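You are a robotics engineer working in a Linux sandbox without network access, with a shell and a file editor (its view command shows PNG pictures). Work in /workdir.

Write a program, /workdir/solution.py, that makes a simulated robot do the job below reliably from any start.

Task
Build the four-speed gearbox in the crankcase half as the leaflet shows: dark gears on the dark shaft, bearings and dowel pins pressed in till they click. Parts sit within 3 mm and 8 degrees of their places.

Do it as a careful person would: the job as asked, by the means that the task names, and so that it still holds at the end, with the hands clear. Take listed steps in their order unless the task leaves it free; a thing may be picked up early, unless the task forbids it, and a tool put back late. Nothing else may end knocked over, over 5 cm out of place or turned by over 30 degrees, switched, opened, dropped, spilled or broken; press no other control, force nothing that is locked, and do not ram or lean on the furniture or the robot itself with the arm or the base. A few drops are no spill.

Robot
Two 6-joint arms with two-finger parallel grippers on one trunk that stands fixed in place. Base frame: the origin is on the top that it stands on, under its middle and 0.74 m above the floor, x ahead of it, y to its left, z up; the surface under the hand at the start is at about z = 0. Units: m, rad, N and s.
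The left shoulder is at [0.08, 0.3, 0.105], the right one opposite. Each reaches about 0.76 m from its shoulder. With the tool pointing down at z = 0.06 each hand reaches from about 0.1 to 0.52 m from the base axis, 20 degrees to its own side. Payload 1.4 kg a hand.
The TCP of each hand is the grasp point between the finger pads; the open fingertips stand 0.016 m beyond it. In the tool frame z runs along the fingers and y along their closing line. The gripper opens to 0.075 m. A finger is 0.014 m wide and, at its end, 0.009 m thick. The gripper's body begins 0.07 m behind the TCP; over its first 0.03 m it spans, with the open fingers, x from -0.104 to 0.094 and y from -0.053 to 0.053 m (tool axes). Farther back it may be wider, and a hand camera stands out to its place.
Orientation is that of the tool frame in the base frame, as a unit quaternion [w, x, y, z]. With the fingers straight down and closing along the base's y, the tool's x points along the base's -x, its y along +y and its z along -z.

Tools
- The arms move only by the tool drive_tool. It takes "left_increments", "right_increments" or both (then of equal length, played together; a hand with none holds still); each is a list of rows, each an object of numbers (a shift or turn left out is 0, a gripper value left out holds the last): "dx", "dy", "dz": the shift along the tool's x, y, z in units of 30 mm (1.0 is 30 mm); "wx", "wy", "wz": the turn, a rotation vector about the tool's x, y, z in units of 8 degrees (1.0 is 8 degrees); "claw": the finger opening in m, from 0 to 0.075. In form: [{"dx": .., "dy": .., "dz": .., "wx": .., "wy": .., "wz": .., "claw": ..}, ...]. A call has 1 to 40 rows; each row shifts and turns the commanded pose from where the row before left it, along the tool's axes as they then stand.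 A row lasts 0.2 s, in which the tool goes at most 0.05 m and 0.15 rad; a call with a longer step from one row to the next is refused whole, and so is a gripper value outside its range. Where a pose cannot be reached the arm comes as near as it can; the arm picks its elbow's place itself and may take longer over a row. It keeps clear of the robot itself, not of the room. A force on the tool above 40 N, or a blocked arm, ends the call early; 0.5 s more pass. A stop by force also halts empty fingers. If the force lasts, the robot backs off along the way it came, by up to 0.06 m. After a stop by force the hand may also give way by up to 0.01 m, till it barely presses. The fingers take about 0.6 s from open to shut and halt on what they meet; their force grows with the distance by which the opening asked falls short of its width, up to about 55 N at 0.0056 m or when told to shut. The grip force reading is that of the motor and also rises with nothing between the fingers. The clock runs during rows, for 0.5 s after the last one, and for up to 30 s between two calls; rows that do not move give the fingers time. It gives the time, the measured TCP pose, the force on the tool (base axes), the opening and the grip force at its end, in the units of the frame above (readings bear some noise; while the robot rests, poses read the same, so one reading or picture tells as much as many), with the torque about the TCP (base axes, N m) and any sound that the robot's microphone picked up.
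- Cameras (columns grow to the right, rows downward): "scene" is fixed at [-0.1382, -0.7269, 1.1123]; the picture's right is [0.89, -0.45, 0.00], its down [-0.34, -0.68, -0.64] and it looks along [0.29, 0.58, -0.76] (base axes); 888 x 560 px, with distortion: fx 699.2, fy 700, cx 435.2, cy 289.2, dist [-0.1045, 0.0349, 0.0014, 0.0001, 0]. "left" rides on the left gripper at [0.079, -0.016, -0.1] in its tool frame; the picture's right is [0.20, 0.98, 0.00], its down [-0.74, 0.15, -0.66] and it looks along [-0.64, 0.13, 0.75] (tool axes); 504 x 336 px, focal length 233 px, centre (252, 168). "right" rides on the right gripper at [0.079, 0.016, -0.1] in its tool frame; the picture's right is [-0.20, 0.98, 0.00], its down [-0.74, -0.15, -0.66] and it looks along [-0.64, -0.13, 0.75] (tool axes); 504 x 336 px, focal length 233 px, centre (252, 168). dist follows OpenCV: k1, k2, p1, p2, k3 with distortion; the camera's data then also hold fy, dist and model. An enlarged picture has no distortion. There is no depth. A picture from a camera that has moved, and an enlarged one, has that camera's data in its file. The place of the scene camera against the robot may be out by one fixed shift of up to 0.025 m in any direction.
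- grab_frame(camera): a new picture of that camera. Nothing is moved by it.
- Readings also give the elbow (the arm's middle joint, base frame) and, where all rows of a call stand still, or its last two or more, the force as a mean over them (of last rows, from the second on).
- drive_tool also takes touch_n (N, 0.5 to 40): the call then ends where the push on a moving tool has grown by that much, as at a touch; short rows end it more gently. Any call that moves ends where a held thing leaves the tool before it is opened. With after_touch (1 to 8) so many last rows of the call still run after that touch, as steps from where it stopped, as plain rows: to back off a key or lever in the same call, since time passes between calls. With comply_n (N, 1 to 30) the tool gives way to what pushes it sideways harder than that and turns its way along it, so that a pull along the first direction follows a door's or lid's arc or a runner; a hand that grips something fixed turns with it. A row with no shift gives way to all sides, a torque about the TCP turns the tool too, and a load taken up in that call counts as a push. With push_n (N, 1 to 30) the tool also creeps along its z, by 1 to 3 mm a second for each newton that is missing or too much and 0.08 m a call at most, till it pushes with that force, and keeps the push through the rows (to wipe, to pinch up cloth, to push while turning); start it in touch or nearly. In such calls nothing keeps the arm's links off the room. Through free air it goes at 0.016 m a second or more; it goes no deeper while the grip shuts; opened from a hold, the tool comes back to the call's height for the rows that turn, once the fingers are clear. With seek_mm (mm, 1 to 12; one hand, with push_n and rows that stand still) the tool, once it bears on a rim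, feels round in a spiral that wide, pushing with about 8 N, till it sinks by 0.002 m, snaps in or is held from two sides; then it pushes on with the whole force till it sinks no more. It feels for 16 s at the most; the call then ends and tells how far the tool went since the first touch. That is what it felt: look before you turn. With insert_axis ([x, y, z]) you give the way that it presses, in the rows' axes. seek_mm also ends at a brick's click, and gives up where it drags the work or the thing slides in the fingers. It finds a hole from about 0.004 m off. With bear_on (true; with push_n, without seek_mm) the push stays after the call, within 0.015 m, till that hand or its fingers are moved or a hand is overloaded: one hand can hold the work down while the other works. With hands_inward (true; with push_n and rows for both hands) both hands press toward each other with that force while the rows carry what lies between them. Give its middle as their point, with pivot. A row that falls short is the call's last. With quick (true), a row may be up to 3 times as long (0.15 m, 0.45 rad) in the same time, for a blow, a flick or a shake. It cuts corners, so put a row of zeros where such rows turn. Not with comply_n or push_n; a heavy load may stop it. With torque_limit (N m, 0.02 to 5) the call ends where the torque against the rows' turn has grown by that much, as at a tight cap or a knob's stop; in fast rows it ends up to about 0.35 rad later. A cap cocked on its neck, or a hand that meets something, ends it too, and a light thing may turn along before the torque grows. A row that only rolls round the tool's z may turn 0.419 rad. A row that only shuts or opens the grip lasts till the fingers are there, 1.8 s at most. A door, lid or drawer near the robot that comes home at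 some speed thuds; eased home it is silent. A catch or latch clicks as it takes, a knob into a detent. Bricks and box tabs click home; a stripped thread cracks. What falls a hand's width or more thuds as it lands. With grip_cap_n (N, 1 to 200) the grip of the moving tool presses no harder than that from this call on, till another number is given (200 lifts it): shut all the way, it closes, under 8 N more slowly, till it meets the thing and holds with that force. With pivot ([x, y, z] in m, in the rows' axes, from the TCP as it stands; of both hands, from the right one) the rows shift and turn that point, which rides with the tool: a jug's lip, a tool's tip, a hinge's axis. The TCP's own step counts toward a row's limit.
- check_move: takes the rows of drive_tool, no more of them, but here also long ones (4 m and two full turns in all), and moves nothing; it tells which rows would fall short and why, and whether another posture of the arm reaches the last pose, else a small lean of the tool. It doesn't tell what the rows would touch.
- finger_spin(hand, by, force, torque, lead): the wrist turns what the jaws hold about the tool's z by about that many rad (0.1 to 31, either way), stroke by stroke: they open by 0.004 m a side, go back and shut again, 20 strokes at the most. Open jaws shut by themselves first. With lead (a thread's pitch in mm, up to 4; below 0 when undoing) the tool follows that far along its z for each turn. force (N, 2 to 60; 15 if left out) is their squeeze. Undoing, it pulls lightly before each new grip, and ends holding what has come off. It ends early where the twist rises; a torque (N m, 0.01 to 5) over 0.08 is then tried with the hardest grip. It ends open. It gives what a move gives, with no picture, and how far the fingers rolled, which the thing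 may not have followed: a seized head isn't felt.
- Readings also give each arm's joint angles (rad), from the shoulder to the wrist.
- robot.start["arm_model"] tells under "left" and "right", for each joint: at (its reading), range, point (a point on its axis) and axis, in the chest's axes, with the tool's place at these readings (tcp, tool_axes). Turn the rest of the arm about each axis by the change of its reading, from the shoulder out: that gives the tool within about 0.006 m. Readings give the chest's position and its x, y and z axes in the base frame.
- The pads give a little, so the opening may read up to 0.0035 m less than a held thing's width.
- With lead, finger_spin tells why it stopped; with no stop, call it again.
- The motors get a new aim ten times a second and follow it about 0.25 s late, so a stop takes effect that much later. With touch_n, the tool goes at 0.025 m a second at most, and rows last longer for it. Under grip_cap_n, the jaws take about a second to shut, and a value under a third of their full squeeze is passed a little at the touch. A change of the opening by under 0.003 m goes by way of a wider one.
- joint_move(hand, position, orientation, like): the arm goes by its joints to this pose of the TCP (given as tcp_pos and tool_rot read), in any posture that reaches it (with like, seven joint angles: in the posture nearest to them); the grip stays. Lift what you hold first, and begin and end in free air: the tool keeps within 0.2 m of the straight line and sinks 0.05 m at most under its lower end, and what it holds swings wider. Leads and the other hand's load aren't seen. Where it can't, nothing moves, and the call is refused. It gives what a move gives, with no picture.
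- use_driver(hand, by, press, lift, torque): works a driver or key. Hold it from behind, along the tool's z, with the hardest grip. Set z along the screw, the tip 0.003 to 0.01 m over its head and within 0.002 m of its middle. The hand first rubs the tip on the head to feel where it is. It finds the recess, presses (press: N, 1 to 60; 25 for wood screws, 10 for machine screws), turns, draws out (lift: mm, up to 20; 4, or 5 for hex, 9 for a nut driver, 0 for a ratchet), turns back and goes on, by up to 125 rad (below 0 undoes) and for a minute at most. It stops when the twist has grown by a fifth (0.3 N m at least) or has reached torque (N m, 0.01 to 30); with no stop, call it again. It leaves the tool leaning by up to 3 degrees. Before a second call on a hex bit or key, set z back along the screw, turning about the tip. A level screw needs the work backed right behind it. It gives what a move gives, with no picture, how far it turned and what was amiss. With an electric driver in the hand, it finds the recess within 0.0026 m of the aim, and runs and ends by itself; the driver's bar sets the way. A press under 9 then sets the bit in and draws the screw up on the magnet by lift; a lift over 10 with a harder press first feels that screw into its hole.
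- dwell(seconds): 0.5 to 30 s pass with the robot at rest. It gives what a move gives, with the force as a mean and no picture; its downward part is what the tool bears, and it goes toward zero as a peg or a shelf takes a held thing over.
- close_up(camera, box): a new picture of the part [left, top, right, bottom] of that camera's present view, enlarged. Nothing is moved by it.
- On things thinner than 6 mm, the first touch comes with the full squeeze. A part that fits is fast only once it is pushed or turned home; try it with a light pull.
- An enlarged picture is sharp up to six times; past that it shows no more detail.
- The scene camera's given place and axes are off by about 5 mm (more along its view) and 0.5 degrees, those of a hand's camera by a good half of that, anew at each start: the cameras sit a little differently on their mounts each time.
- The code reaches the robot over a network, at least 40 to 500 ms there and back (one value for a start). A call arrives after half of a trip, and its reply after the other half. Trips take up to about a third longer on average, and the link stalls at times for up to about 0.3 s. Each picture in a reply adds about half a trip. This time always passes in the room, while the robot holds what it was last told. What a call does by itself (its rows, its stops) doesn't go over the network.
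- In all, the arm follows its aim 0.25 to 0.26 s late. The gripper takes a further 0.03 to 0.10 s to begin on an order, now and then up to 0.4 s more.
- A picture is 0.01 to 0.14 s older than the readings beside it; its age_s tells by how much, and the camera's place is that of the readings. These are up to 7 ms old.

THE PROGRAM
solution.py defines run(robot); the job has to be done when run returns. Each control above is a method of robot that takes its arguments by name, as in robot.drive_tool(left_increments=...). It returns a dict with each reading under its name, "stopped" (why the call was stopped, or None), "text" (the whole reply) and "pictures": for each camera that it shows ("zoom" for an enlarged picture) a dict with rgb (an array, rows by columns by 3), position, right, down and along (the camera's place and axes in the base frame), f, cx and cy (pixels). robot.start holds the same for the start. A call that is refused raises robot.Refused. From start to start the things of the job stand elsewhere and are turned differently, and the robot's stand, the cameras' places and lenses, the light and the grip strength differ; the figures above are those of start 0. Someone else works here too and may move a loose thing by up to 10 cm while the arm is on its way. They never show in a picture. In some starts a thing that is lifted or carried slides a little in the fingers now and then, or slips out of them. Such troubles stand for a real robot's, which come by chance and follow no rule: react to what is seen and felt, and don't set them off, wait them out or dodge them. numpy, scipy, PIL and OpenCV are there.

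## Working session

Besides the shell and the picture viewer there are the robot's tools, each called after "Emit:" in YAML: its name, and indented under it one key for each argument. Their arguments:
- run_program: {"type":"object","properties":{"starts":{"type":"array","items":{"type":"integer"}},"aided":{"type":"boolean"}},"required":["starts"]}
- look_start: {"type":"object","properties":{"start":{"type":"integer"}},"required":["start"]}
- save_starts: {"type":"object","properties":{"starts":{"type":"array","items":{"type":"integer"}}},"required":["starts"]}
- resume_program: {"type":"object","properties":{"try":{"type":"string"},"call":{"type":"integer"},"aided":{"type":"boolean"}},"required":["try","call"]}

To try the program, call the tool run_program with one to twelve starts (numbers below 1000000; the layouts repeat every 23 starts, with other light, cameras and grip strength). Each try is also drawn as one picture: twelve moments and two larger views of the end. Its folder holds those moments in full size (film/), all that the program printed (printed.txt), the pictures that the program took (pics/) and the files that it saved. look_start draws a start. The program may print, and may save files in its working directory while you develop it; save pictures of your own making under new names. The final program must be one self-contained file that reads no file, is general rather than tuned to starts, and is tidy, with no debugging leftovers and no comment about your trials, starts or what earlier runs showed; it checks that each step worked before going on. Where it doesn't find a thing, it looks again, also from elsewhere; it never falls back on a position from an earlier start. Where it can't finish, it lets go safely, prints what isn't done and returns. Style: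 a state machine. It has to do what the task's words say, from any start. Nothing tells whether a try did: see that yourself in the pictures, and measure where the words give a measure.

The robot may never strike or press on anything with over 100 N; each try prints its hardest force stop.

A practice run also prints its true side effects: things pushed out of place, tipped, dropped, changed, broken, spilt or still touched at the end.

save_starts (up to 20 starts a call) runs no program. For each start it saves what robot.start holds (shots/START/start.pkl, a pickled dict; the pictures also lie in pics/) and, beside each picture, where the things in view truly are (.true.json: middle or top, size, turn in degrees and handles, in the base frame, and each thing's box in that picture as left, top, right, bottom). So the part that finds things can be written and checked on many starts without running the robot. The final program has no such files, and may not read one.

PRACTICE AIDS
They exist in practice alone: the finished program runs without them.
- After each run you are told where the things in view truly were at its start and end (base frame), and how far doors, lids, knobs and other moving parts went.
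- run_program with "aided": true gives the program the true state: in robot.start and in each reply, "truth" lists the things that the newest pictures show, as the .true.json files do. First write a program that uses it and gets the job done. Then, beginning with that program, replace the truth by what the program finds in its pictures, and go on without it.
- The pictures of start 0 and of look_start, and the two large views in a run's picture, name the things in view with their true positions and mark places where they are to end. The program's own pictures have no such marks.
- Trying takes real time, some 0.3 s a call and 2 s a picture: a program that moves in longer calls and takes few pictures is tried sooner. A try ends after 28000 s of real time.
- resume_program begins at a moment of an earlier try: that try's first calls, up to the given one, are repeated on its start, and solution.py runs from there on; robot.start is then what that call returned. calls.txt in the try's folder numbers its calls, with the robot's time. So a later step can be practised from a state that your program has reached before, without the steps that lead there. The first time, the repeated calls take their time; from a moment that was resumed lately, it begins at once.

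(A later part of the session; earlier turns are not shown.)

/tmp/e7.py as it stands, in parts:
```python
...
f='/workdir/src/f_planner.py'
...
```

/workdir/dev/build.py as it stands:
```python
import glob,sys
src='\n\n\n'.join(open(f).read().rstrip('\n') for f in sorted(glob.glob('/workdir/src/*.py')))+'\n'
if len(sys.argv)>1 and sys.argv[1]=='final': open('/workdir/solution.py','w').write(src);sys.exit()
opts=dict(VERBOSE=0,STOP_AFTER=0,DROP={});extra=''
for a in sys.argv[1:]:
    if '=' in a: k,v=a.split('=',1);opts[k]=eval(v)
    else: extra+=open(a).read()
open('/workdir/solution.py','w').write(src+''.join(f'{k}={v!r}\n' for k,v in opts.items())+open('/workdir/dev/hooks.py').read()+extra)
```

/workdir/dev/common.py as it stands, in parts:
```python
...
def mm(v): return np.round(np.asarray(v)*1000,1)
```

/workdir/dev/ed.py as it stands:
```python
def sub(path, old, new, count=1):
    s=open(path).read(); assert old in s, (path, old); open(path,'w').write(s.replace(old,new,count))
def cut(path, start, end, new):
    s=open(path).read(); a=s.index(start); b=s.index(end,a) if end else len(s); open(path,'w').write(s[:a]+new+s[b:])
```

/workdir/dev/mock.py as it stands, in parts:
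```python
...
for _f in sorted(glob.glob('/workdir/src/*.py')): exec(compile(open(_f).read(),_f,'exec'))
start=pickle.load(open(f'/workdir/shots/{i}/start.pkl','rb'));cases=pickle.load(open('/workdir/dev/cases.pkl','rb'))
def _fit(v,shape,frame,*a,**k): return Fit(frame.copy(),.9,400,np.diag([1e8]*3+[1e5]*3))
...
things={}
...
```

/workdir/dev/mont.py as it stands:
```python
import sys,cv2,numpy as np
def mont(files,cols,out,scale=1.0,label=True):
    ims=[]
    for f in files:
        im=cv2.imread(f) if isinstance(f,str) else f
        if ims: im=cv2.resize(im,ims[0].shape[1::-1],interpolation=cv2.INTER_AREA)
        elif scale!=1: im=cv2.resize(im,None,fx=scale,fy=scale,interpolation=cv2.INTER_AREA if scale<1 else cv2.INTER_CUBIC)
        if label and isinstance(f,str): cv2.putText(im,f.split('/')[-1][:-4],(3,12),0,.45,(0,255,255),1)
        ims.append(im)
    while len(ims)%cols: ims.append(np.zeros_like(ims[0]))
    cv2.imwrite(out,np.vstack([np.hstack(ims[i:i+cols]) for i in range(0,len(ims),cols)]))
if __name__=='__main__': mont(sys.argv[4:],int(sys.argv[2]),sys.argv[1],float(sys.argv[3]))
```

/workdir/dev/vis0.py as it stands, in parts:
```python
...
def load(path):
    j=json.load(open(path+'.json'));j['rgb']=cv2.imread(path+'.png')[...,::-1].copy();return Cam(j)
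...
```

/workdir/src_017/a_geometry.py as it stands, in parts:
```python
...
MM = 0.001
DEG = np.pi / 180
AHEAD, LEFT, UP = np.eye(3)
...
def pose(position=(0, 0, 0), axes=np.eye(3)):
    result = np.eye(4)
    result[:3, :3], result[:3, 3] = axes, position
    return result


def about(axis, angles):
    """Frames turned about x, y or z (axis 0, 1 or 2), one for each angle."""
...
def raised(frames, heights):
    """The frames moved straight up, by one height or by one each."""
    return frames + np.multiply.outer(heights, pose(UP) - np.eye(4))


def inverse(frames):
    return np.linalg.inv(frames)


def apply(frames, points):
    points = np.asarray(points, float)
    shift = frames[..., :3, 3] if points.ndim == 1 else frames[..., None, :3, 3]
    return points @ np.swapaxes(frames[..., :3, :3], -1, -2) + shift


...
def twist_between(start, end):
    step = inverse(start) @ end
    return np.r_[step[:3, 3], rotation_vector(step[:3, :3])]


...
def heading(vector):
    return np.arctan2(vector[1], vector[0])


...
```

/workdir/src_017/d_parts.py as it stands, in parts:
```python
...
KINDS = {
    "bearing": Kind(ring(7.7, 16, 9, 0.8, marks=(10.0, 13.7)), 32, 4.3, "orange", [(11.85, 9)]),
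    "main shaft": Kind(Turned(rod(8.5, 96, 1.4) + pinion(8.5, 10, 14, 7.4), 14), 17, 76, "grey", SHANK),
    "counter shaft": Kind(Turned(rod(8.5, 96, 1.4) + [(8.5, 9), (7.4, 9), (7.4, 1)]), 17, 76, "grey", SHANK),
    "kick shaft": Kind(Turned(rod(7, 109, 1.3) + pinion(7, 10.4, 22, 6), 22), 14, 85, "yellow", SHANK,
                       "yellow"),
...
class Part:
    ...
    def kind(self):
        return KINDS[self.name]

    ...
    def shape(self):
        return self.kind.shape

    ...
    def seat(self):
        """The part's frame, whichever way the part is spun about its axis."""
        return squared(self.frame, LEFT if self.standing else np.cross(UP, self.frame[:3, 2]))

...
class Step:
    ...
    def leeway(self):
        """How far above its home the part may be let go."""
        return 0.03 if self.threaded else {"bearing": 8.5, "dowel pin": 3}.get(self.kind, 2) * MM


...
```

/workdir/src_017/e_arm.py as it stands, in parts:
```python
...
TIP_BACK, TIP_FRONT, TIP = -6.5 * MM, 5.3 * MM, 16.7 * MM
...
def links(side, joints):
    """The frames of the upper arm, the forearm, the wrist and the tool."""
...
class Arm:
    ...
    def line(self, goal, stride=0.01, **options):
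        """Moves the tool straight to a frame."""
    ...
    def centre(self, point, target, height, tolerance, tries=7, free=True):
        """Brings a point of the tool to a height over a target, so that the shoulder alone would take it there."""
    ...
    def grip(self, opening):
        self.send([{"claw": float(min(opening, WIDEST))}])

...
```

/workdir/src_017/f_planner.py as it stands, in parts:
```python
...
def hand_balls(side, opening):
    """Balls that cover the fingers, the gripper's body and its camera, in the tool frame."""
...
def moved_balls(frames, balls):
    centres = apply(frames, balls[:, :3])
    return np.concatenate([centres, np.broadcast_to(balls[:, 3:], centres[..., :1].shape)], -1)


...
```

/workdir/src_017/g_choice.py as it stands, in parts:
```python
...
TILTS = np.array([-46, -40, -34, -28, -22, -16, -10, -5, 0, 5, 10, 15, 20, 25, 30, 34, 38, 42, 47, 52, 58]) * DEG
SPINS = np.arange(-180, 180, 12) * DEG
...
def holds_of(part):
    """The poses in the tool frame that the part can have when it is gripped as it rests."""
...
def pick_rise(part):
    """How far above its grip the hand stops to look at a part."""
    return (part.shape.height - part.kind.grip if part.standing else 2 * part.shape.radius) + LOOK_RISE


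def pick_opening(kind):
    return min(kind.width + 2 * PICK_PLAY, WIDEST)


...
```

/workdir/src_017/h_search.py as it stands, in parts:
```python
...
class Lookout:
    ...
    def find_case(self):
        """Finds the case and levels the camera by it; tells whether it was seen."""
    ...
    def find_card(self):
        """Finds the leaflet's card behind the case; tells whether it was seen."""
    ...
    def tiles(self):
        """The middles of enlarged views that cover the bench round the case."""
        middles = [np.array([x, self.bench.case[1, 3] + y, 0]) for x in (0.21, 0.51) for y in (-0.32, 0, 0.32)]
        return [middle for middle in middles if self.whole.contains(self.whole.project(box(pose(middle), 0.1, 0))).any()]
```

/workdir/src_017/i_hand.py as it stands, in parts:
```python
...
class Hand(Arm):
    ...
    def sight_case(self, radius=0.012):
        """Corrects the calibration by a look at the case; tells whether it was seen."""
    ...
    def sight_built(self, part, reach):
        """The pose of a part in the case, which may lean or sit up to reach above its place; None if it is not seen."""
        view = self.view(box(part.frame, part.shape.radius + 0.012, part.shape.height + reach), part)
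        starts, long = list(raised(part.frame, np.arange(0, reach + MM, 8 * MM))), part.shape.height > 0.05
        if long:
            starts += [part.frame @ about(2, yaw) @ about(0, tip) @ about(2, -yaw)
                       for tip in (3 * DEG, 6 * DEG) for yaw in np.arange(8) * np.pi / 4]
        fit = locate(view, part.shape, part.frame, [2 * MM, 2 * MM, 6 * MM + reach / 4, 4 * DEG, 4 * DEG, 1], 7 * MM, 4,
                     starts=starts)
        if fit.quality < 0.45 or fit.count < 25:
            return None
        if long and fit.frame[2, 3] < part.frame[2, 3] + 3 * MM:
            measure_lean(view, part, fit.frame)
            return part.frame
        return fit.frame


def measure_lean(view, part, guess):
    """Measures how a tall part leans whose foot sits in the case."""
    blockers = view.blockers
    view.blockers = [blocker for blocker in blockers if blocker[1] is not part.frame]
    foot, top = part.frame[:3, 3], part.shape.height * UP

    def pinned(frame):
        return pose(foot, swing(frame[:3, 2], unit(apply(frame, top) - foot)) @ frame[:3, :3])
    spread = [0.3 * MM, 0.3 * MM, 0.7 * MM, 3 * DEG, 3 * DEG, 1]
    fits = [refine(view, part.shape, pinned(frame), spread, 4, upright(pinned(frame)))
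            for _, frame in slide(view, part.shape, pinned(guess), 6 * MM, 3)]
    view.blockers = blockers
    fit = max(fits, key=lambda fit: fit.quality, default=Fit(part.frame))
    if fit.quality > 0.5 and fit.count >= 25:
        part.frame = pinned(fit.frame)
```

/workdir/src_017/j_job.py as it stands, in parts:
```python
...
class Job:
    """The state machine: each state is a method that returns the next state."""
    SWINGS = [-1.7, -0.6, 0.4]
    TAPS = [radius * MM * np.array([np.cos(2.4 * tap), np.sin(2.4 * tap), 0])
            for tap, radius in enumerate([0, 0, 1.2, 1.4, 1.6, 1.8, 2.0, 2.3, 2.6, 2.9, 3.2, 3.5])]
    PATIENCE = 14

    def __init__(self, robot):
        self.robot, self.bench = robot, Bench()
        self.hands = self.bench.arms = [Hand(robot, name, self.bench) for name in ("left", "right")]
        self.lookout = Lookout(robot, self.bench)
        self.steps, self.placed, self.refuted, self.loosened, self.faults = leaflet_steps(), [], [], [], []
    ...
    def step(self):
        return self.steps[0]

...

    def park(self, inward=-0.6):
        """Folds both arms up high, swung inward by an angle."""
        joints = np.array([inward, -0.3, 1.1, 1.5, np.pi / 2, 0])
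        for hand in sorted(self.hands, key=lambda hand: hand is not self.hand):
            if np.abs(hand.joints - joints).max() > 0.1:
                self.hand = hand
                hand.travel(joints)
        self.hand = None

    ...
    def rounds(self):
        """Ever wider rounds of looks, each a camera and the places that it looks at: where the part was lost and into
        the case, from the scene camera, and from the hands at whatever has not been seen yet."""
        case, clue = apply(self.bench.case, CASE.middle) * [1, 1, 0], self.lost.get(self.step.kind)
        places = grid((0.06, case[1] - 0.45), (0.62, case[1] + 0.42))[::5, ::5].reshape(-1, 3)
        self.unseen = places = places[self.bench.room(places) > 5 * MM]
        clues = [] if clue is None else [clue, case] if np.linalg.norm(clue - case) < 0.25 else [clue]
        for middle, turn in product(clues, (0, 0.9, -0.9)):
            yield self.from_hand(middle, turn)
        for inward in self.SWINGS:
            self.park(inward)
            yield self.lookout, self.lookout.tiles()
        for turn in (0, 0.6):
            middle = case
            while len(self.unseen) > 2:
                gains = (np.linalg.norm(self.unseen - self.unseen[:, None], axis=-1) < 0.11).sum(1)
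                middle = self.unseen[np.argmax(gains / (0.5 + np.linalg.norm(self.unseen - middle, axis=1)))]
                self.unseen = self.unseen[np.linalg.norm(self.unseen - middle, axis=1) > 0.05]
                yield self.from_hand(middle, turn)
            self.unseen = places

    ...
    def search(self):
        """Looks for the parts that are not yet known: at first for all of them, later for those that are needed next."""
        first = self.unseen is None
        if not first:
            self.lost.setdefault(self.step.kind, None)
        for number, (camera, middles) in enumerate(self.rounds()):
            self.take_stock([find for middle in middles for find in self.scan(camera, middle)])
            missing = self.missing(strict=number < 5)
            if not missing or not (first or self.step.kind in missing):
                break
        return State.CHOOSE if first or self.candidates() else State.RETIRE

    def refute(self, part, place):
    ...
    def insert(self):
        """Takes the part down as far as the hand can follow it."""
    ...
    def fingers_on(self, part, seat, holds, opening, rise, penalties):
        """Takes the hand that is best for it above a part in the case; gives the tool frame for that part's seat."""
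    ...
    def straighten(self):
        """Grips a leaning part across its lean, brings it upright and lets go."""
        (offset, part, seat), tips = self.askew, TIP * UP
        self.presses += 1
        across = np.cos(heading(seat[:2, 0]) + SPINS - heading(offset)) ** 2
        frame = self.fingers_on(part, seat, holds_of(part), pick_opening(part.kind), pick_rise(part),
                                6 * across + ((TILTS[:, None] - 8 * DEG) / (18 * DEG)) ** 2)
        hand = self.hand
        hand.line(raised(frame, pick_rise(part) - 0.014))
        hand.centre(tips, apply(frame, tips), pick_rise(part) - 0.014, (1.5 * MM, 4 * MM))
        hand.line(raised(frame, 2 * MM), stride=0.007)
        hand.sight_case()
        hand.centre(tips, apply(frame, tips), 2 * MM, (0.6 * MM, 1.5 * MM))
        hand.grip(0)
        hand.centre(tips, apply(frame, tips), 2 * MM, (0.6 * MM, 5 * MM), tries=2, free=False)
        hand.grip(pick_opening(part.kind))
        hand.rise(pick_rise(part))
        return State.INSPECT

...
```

```bash
cd /workdir; cat dev/mock.py; cat > /tmp/e3.py <<'EOF'
import sys; sys.path.insert(0,'/workdir/dev')
from ed import *
D='src/d_parts.py'
sub(D,'''        return 0.03 if self.threaded else {"bearing"''','''        return min(self.depth - 7 * MM, 0.03) if self.threaded else {"bearing"''')
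J='src/j_job.py'
sub(J,'''    SWINGS = [-1.7, -0.6, 0.4]
''','''    FOLDED = (-0.6, -0.3, 1.1, 1.5)
    OUT_OF_VIEW = [(-1.8, 0.12, 1.4, 1.25), FOLDED, (0.4, 0.12, 1.4, 1.25)]
''')
sub(J,'''    def park(self, inward=-0.6):
        """Folds both arms up high, swung inward by an angle."""
        joints = np.array([inward, -0.3, 1.1, 1.5, np.pi / 2, 0])
''','''    def park(self, posture=FOLDED):
        """Brings both arms to a posture well above the bench."""
        joints = np.array([*posture, np.pi / 2, 0])
''')
sub(J,'''        for inward in self.SWINGS:
            self.park(inward)
            yield''','''        for posture in self.OUT_OF_VIEW:
            self.park(posture)
            yield''')
sub(J,'''        for inward in self.SWINGS:
            self.park(inward)
            if self.lookout.find_case() and (self.lookout.find_card() or inward == self.SWINGS[-1]):
''','''        for posture in self.OUT_OF_VIEW:
            self.park(posture)
            if self.lookout.find_case() and self.lookout.find_card():
''')
sub(J,'''            if not missing or not (first or self.step.kind in missing):
                break
''','''            if not missing or not (first or self.step.kind in missing):
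                break
            self.lost = {name: None for name in missing if KINDS[name].shape.height > 0.05} | self.lost
''')
cut(J,'''        (offset, part, seat), tips = self.askew, TIP * UP
''','''        hand.grip(pick_opening(part.kind))
        hand.rise(pick_rise(part))
''','''        (offset, part, seat), tips = self.askew, TIP * UP
        self.presses += 1
        across = np.cos(heading(seat[:2, 0]) + SPINS - heading(offset)) ** 2
        aside = pose(offset * max(part.kind.grip / part.shape.middle[2], 1))
        frame = self.fingers_on(part, aside @ seat, holds_of(part), pick_opening(part.kind), pick_rise(part),
                                6 * across + ((TILTS[:, None] - 8 * DEG) / (18 * DEG)) ** 2)
        hand, rise = self.hand, pick_rise(part) - 0.014
        hand.line(raised(frame, rise))
        hand.centre(tips, apply(frame, tips), rise, (1.5 * MM, 4 * MM))
        hand.line(raised(frame, 2 * MM), stride=0.007)
        hand.sight_case()
        hand.grip(0)
        hand.line(inverse(aside) @ frame, stride=3 * MM, free=False)
        hand.centre(tips, apply(inverse(aside) @ frame, tips), 0, (0.6 * MM, 5 * MM), tries=3, free=False)
''')
I='src/i_hand.py'
sub(I,'''        if long and fit.frame[2, 3] < part.frame[2, 3] + 3 * MM:
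            measure_lean(view, part, fit.frame)
            return part.frame
        return fit.frame
''','''        seated = long and fit.frame[2, 3] < part.frame[2, 3] + 3 * MM and measure_lean(view, part, fit.frame)
        return part.frame if seated else fit.frame
''')
sub(I,'''    """Measures how a tall part leans whose foot sits in the case."""''','''    """Measures how a tall part leans whose foot sits in the case; tells whether it could."""''')
sub(I,'''    if fit.quality > 0.5 and fit.count >= 25:
        part.frame = pinned(fit.frame)
''','''    measured = fit.quality > 0.5 and fit.count >= 25
    if measured:
        part.frame = pinned(fit.frame)
    return measured
''')
EOF
python3 /tmp/e3.py; sed -n '/def straighten/,/def recover/p' src/j_job.py; cd dev; python3 -c "
from common import *
j=np.array([0,0.12,1.4,1.25,np.pi/2,0]);f=links(-1,j)[-1];print(mm(f[:3,3]),mm(moved_balls(f,hand_balls(-1,.075))[:,:3].min(0)),mm(moved_balls(f,hand_balls(-1,.075))[:,:3].max(0)))"
```

```text
"""Offline logic test: perfect arm, perfect vision."""
import os,sys,glob,json,pickle
i=int(sys.argv[1]);os.makedirs(f'/tmp/mock{i}',exist_ok=True);os.chdir(f'/tmp/mock{i}')
for _f in sorted(glob.glob('/workdir/src/*.py')): exec(compile(open(_f).read(),_f,'exec'))
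start=pickle.load(open(f'/workdir/shots/{i}/start.pkl','rb'));cases=pickle.load(open('/workdir/dev/cases.pkl','rb'))
def _fit(v,shape,frame,*a,**k): return Fit(frame.copy(),.9,400,np.diag([1e8]*3+[1e5]*3))
locate=refine=_fit
def slide(v,s,f,*a,**k): return [(1,f)]
VERBOSE=0;STOP_AFTER=0;DROP={}
exec(compile(open('/workdir/dev/hooks.py').read(),'hooks','exec'))
def overlay(*a): pass
things={}
for f in glob.glob(f'/workdir/shots/{i}/pics/*.true.json'):
    for t in json.load(open(f))['things']: things[t['name'],tuple(t['centre'])]=t
for f in glob.glob(f'/workdir/runs/005_start{i}/known.json'):
    for t in json.load(open(f)): things[t['name'],tuple(t['centre'])]=t
P=[Part(TRUE.get(t['name'],t['name']),pose([*t['centre'][:2],t['foot_top_z'][0]]),100,10 if 'main' in t['name'] else 50) for t in things.values() if TRUE.get(t['name'],t['name']) in KINDS]
rng=np.random.default_rng(i);C=pose([*cases[i][:2,3],0])
for n in KINDS:
    while sum(p.name==n for p in P)<sum(s.kind==n for s in leaflet_steps()):
        x=np.array([rng.uniform(.12,C[0,3]+.13),C[1,3]+rng.uniform(-.4,.4)])
        if min(np.linalg.norm(p.place[:2]-x) for p in P)>.06 and abs(x-C[:2,3]).max()>.14 and np.hypot(x[0]-.06,abs(x[1])-.3)>.13 and abs(x-[C[0,3]+.08,C[1,3]-.28]).max()>.13: P.append(Part(n,pose([*x,0]),100))
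def fc(s): s.bench.case=C;return True
def fk(s): s.bench.card=C@pose([.162 if i==2 else .185,.05*(i==2),0]);return True
Lookout.find_case=fc;Lookout.find_card=fk;detect=lambda l,v,g,b,names,k,lost,h:[p for p in P if p.name in names];rivals=lambda *a:[]
DB=np.array([5,19,15,14,11,10])*1e-3
class Robot:
    class Refused(Exception): pass
    def __init__(s):
        s.start=start;s.t=0;s.T={};s.w={h:.075 for h in('left','right')};s.mount={};s.q={}
        for h in s.w:
            w,x,y,z=start[h+'_tool_rot'];s.T[h]=pose(start[h+'_tcp_pos'],Rotation.from_quat([x,y,z,w]).as_matrix());s.mount[h]=inverse(s.T[h])@View(start['pictures'][h]).pose
            s.q[h]=solve(1 if h=='left' else -1,s.T[h])
    def real(s,h): return links(1 if h=='left' else -1,s.q[h])[-1]
    def drive_tool(s,**k):
        for h in s.w:
            rows=k.get(h+'_increments',[]);assert len(rows)<=40
            for r in rows:
                t=np.array([r.get(a,0) for a in("dx","dy","dz","wx","wy","wz")])*np.repeat([.03,8*DEG],3)
                assert np.linalg.norm(t[:3])<=.05 and np.linalg.norm(t[3:])<=.15
                s.T[h]=nudged(s.T[h],t);s.t+=.2;q=solve(1 if h=='left' else -1,s.T[h])
                if joint_room(q)<-.03: L('  MOCK limit',q)
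                s.q[h]=np.clip(s.q[h],q-DB,q+DB)
                if 'claw' in r:
                    j=_now['job'];s.w[h]=max(r['claw'],j.plan.part.kind.width if len(rows)==1 and j.plan else 0)
                    s.z=1
        s.t+=.5;rep=dict(**({'heard':'snap'} if len(rows)==4 or len(k.get('left_increments',[]))==4 else {}),time_s=s.t,stopped=None,text='',pictures={})
        for h in s.w:
            T=s.real(h);x,y,z,w=Rotation.from_matrix(T[:3,:3]).as_quat()
            rep.update({h+'_tcp_pos':T[:3,3],h+'_tool_rot':[w,x,y,z],h+'_gripper_width':s.w[h],h+'_wrist_force':[0,0,0],h+'_wrist_torque':[0,0,0],h+'_grasp_force':0,h+'_joint angles':np.insert(s.q[h],2,0)})
        return rep
    def check_move(s,**k): return dict(text='every row')
    def joint_move(s,hand,position,orientation,like): s.T[hand]=s.real(hand);return s.drive_tool(left_increments=[{}])
    def grab_frame(s,camera,box=None):
        p=dict(start['pictures'][camera]);s.t+=.4
        if camera!='scene':
            T=s.real(camera)@s.mount[camera];p.update(position=T[:3,3],right=T[:3,0],down=T[:3,1],along=T[:3,2])
        return dict(pictures={camera:p,'zoom':p},stopped=None)
    close_up=grab_frame
run(Robot())
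    def straighten(self):
        """Grips a leaning part across its lean, brings it upright and lets go."""
        (offset, part, seat), tips = self.askew, TIP * UP
        self.presses += 1
        across = np.cos(heading(seat[:2, 0]) + SPINS - heading(offset)) ** 2
        aside = pose(offset * max(part.kind.grip / part.shape.middle[2], 1))
        frame = self.fingers_on(part, aside @ seat, holds_of(part), pick_opening(part.kind), pick_rise(part),
                                6 * across + ((TILTS[:, None] - 8 * DEG) / (18 * DEG)) ** 2)
        hand, rise = self.hand, pick_rise(part) - 0.014
        hand.line(raised(frame, rise))
        hand.centre(tips, apply(frame, tips), rise, (1.5 * MM, 4 * MM))
        hand.line(raised(frame, 2 * MM), stride=0.007)
        hand.sight_case()
        hand.grip(0)
        hand.line(inverse(aside) @ frame, stride=3 * MM, free=False)
        hand.centre(tips, apply(inverse(aside) @ frame, tips), 0, (0.6 * MM, 5 * MM), tries=3, free=False)
        hand.grip(pick_opening(part.kind))
        hand.rise(pick_rise(part))
        return State.INSPECT

    def recover(self):
[ 399.5 -300.   199.7] [ 285.5 -360.6  182.3] [ 467.8 -239.4  378.7]
```

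```bash
cd /workdir; sed -i 's/Grips a leaning part across its lean, brings it upright and lets go./Grips a leaning part where it stands, brings it upright and lets go./' src/j_job.py; cd dev; cat > y3.py <<'EOF'
from common import *
out={}
for s in map(int,sys.argv[1:]):
    S=pickle.load(open(f'/workdir/shots/{s}/start.pkl','rb'))
    class R:
        start=S
        def grab_frame(self,camera,box=None): return dict(pictures={camera:S['pictures'][camera],'zoom':S['pictures'][camera]})
        close_up=grab_frame
    job=Job(R());t=time.time();P0=job.lookout.whole.pose.copy()
    a=job.lookout.find_case();b=a and job.lookout.find_card()
    if a:
        c,k=job.bench.case,job.bench.card
        print(s,a,b,mm(c[:3,3]),round(np.degrees(heading(c[:2,0])),1),'card',mm((k-c)[:3,3]),round(np.degrees(heading(k[:2,0])),1),'lev',mm(twist_between(P0,job.lookout.whole.pose)),'tiles',len(job.lookout.tiles()),f'{time.time()-t:.0f}s',flush=True)
        pickle.dump((c,k),open(f'/workdir/shots/{s}/case.pkl','wb'))
    else: print(s,'no case')
EOF
(python3 y3.py 12 13 14 15 16 > o1.txt &); python3 y3.py 17 18 19 20 21 22; cat o1.txt; python3 -c "
import json;print([t for t in json.load(open('/workdir/shots/12/pics/000_scene.true.json'))['things'] if 'drum' in t['name']])"
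```

```text
17 True True [338.1  99.4   0. ] 0.2 card [192.5  31.9   0. ] -0.5 lev [ 0.9  2.1  9.7 -1.3 -0.8  0.3] tiles 6 5s
18 True True [ 374.1 -391.1    0. ] -0.4 card [192.1  -3.4   0. ] -0.9 lev [ 5.8  0.5 -4.5  5.1 -5.5  6. ] tiles 6 5s
19 True True [363.7 125.6   0. ] 0.9 card [180.7   7.7   0. ] 0.3 lev [ 6.8 -1.9  9.9 -5.4 -4.6  2.8] tiles 6 4s
20 True True [342.8 112.7   0. ] -0.0 card [182.3   8.9   0. ] -0.1 lev [ 0.6  0.7 -5.8  1.6 -0.5  0.1] tiles 6 5s
21 True True [354.6 101.8   0. ] -0.0 card [181.7  19.5   0. ] 0.7 lev [ 3.6  0.  -0.2  0.1 -3.2  0.8] tiles 6 5s
22 True True [355.  106.1   0. ] -0.0 card [184.2   3.2   0. ] -0.3 lev [ 5.1  3.9 -1.8  4.5 -4.5  3.2] tiles 6 4s
12 True True [336.6 108.9   0. ] 1.0 card [162.3 -17.5   0. ] 5.2 lev [ 1.8 -4.2  2.2 -4.3 -1.2  1.2] tiles 6 6s
13 True True [ 371.7 -285.4    0. ] -0.0 card [159.5  86.9   0. ] 3.5 lev [-1.3 -5.  -0.6 -3.2  1.  -1.5] tiles 6 5s
14 True True [ 383.  -284.3    0. ] 0.5 card [191.1 -21.9   0. ] 0.4 lev [-0.5 -9.6 -1.  -6.8  0.4 -0.4] tiles 6 4s
15 True True [ 357.8 -305.4    0. ] -0.3 card [165.2  14.1   0. ] 0.6 lev [-1.2 -0.5  0.6 -0.9  1.  -0.9] tiles 6 5s
16 True True [ 353.4 -276.9    0. ] -0.3 card [168.8 -30.9   0. ] 4.5 lev [-3.2 -0.8 -2.4  1.8  2.5 -3.3] tiles 6 5s
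[{'name': 'shift drum', 'centre': [0.434, -0.308, 0.016], 'size': [0.032, 0.032, 0.081], 'yaw': 176.0, 'tilt': 90, 'foot_top_z': [-0.006, 0.038], 'box': [573, 390, 609, 427]}]
```

```bash
cd /workdir; grep -m1 "  case" runs/018_start36/log.txt | cut -c1-80; python3 - <<'EOF'
import sys; sys.path.insert(0,'/workdir/dev')
from ed import *
M='dev/mock.py'
sub(M,"rng=np.random.default_rng(i);C=pose([*cases[i][:2,3],0])","""rng=np.random.default_rng(i);C=pose([*cases[i][:2,3],0]) if i<12 else pose([.36,-.398 if i==18 else -.298 if 12<i<17 else .102,0])
for t in things.values():
    if t['tilt']>45 and t['name'] in KINDS:
        p=next(p for p in P if p.name==t['name']);f=about(2,np.radians(t['yaw']+float(sys.argv[2]) if len(sys.argv)>2 else t['yaw']))@p.kind.lying
        p.frame=pose((t['centre']-apply(f,p.shape.middle))*[1,1,0])@f""")
EOF
(python3 dev/mock.py 12 > /tmp/m1.txt 2>&1 &); python3 dev/mock.py 21 2>&1 | tail -3; sleep 15; tail -3 /tmp/m1.txt; grep -E "plan |EXC|MOCK" /tmp/mock12/log.txt /tmp/mock21/log.txt | cut -c1-150
```

```text
   5   10.5   case [ 378.9 -302.1    0. ] card [ 544.2 -220.1    0. ] missing ['
left 0 t 748.30000000002 real 184
/tmp/mock12/log.txt:  12   18.3   plan left  cost 7.9 tilt 10.0 spin 48.0 from [212.8 459.4] 
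/tmp/mock12/log.txt:  51   74.3   plan right  cost 8.3 tilt 20.0 spin 0.0 from [ 332. -283.] 
/tmp/mock12/log.txt:  92  133.6   plan left  cost 4.0 tilt 30.0 spin -48.0 from [462. -58.] 
/tmp/mock12/log.txt: 122  170.3   plan right  cost 2.7 tilt 25.0 spin 24.0 from [ 462. -113.] 
/tmp/mock12/log.txt: 147  203.1   plan left  cost 8.0 tilt 15.0 spin 12.0 from [295. 321.] 
/tmp/mock12/log.txt: 173  235.0   plan left  cost 5.7 tilt -22.0 spin 36.0 from [86. -8.] 
/tmp/mock12/log.txt: 207  282.3   plan left  cost 7.5 tilt 15.0 spin 12.0 from [398. 405.] 
/tmp/mock12/log.txt: 232  318.9   plan left  cost 8.0 tilt 15.0 spin 36.0 from [499. 364.] 
/tmp/mock12/log.txt: 258  356.4   plan left  cost 6.1 tilt 15.0 spin -60.0 from [200.  32.] 
/tmp/mock12/log.txt: 283  385.4   plan left  cost 5.5 tilt 15.0 spin 24.0 from [484. 525.] 
/tmp/mock12/log.txt: 316  427.2   plan left  cost 6.6 tilt -10.0 spin -24.0 from [150. 379.] 
/tmp/mock12/log.txt: 342  460.7   plan left  cost 5.9 tilt 15.0 spin 0.0 from [430. 315.] 
/tmp/mock12/log.txt: 368  493.4   plan left  cost 6.7 tilt 15.0 spin -72.0 from [245. -43.] 
/tmp/mock12/log.txt: 393  526.0   plan right  cost 9.5 tilt 30.0 spin 12.0 from [ 543. -178.] 
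/tmp/mock12/log.txt: 424  560.2   plan right  cost 10.6 tilt 34.0 spin 0.0 from [ 592. -241.] 
/tmp/mock12/log.txt: 448  592.1   plan right  cost 9.1 tilt 25.0 spin 0.0 from [ 518. -285.] 
/tmp/mock12/log.txt: 472  621.0   plan right relay [180.  56.   0.] True cost 6.4 tilt -38.0 spin 0.0 from [ 434. -308.] LYING
/tmp/mock12/log.txt: 492  655.3   plan left  cost 2.2 tilt 5.0 spin -48.0 from [178.6  58.4] 
/tmp/mock21/log.txt:  12   18.3   plan left  cost 7.9 tilt 10.0 spin 36.0 from [353.4 486.6] 
/tmp/mock21/log.txt:  51   73.9   plan right  cost 8.4 tilt 20.0 spin -24.0 from [ 245. -288.] 
/tmp/mock21/log.txt:  84  120.0   plan right  cost 4.7 tilt 30.0 spin 48.0 from [470. -65.] 
/tmp/mock21/log.txt: 114  155.1   plan right  cost 2.7 tilt 25.0 spin 24.0 from [ 467. -120.] 
/tmp/mock21/log.txt: 140  188.8   plan left  cost 8.0 tilt 15.0 spin -24.0 from [196.  87.] 
/tmp/mock21/log.txt: 166  220.3   plan left  cost 4.7 tilt 30.0 spin -24.0 from [501.  11.] 
/tmp/mock21/log.txt: 190  245.4   plan left  cost 7.4 tilt 15.0 spin 0.0 from [407. 311.] 
/tmp/mock21/log.txt: 215  277.0   plan left  cost 7.9 tilt 15.0 spin 0.0 from [204. 199.] 
/tmp/mock21/log.txt: 241  311.3   plan left  cost 5.9 tilt 15.0 spin 48.0 from [240. 546.] 
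/tmp/mock21/log.txt: 266  347.9   plan left  cost 6.2 tilt 10.0 spin 84.0 from [301. 248.] 
/tmp/mock21/log.txt: 293  388.9   plan left  cost 5.1 tilt 10.0 spin 36.0 from [189. 302.] 
/tmp/mock21/log.txt: 320  424.5   plan left  cost 6.2 tilt 15.0 spin 0.0 from [484. 224.] 
/tmp/mock21/log.txt: 352  463.6   plan left  cost 7.0 tilt 20.0 spin -60.0 from [ 257. -173.] 
/tmp/mock21/log.txt: 378  498.3   plan right  cost 12.8 tilt 34.0 spin 60.0 from [ 582. -156.] 
/tmp/mock21/log.txt: 405  534.7   plan left  cost 7.3 tilt 25.0 spin -60.0 from [ 311. -199.] 
/tmp/mock21/log.txt: 435  569.2   plan left  cost 8.6 tilt 25.0 spin 0.0 from [265. 107.] 
/tmp/mock21/log.txt: 460  603.4   plan right relay [180.  56.   0.] True cost 6.3 tilt -38.0 spin 0.0 from [ 476. -317.] LYING
/tmp/mock21/log.txt: 479  635.6   plan left  cost 2.2 tilt 5.0 spin -48.0 from [178.5  58.4] 
/tmp/mock21/log.txt: 503  663.7   plan left  cost 9.8 tilt 15.0 spin -84.0 from [ 195.1 -162.2] 
/tmp/mock21/log.txt: 535  704.8   plan right  cost 9.8 tilt 20.0 spin 120.0 from [ 125.3 -143.9] 
```

```bash
cd /workdir; tail -2 /tmp/m1.txt; pgrep -f mock.py; rm -rf src_019; cp -r src src_019; python3 dev/build.py
```

```text
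3493
```

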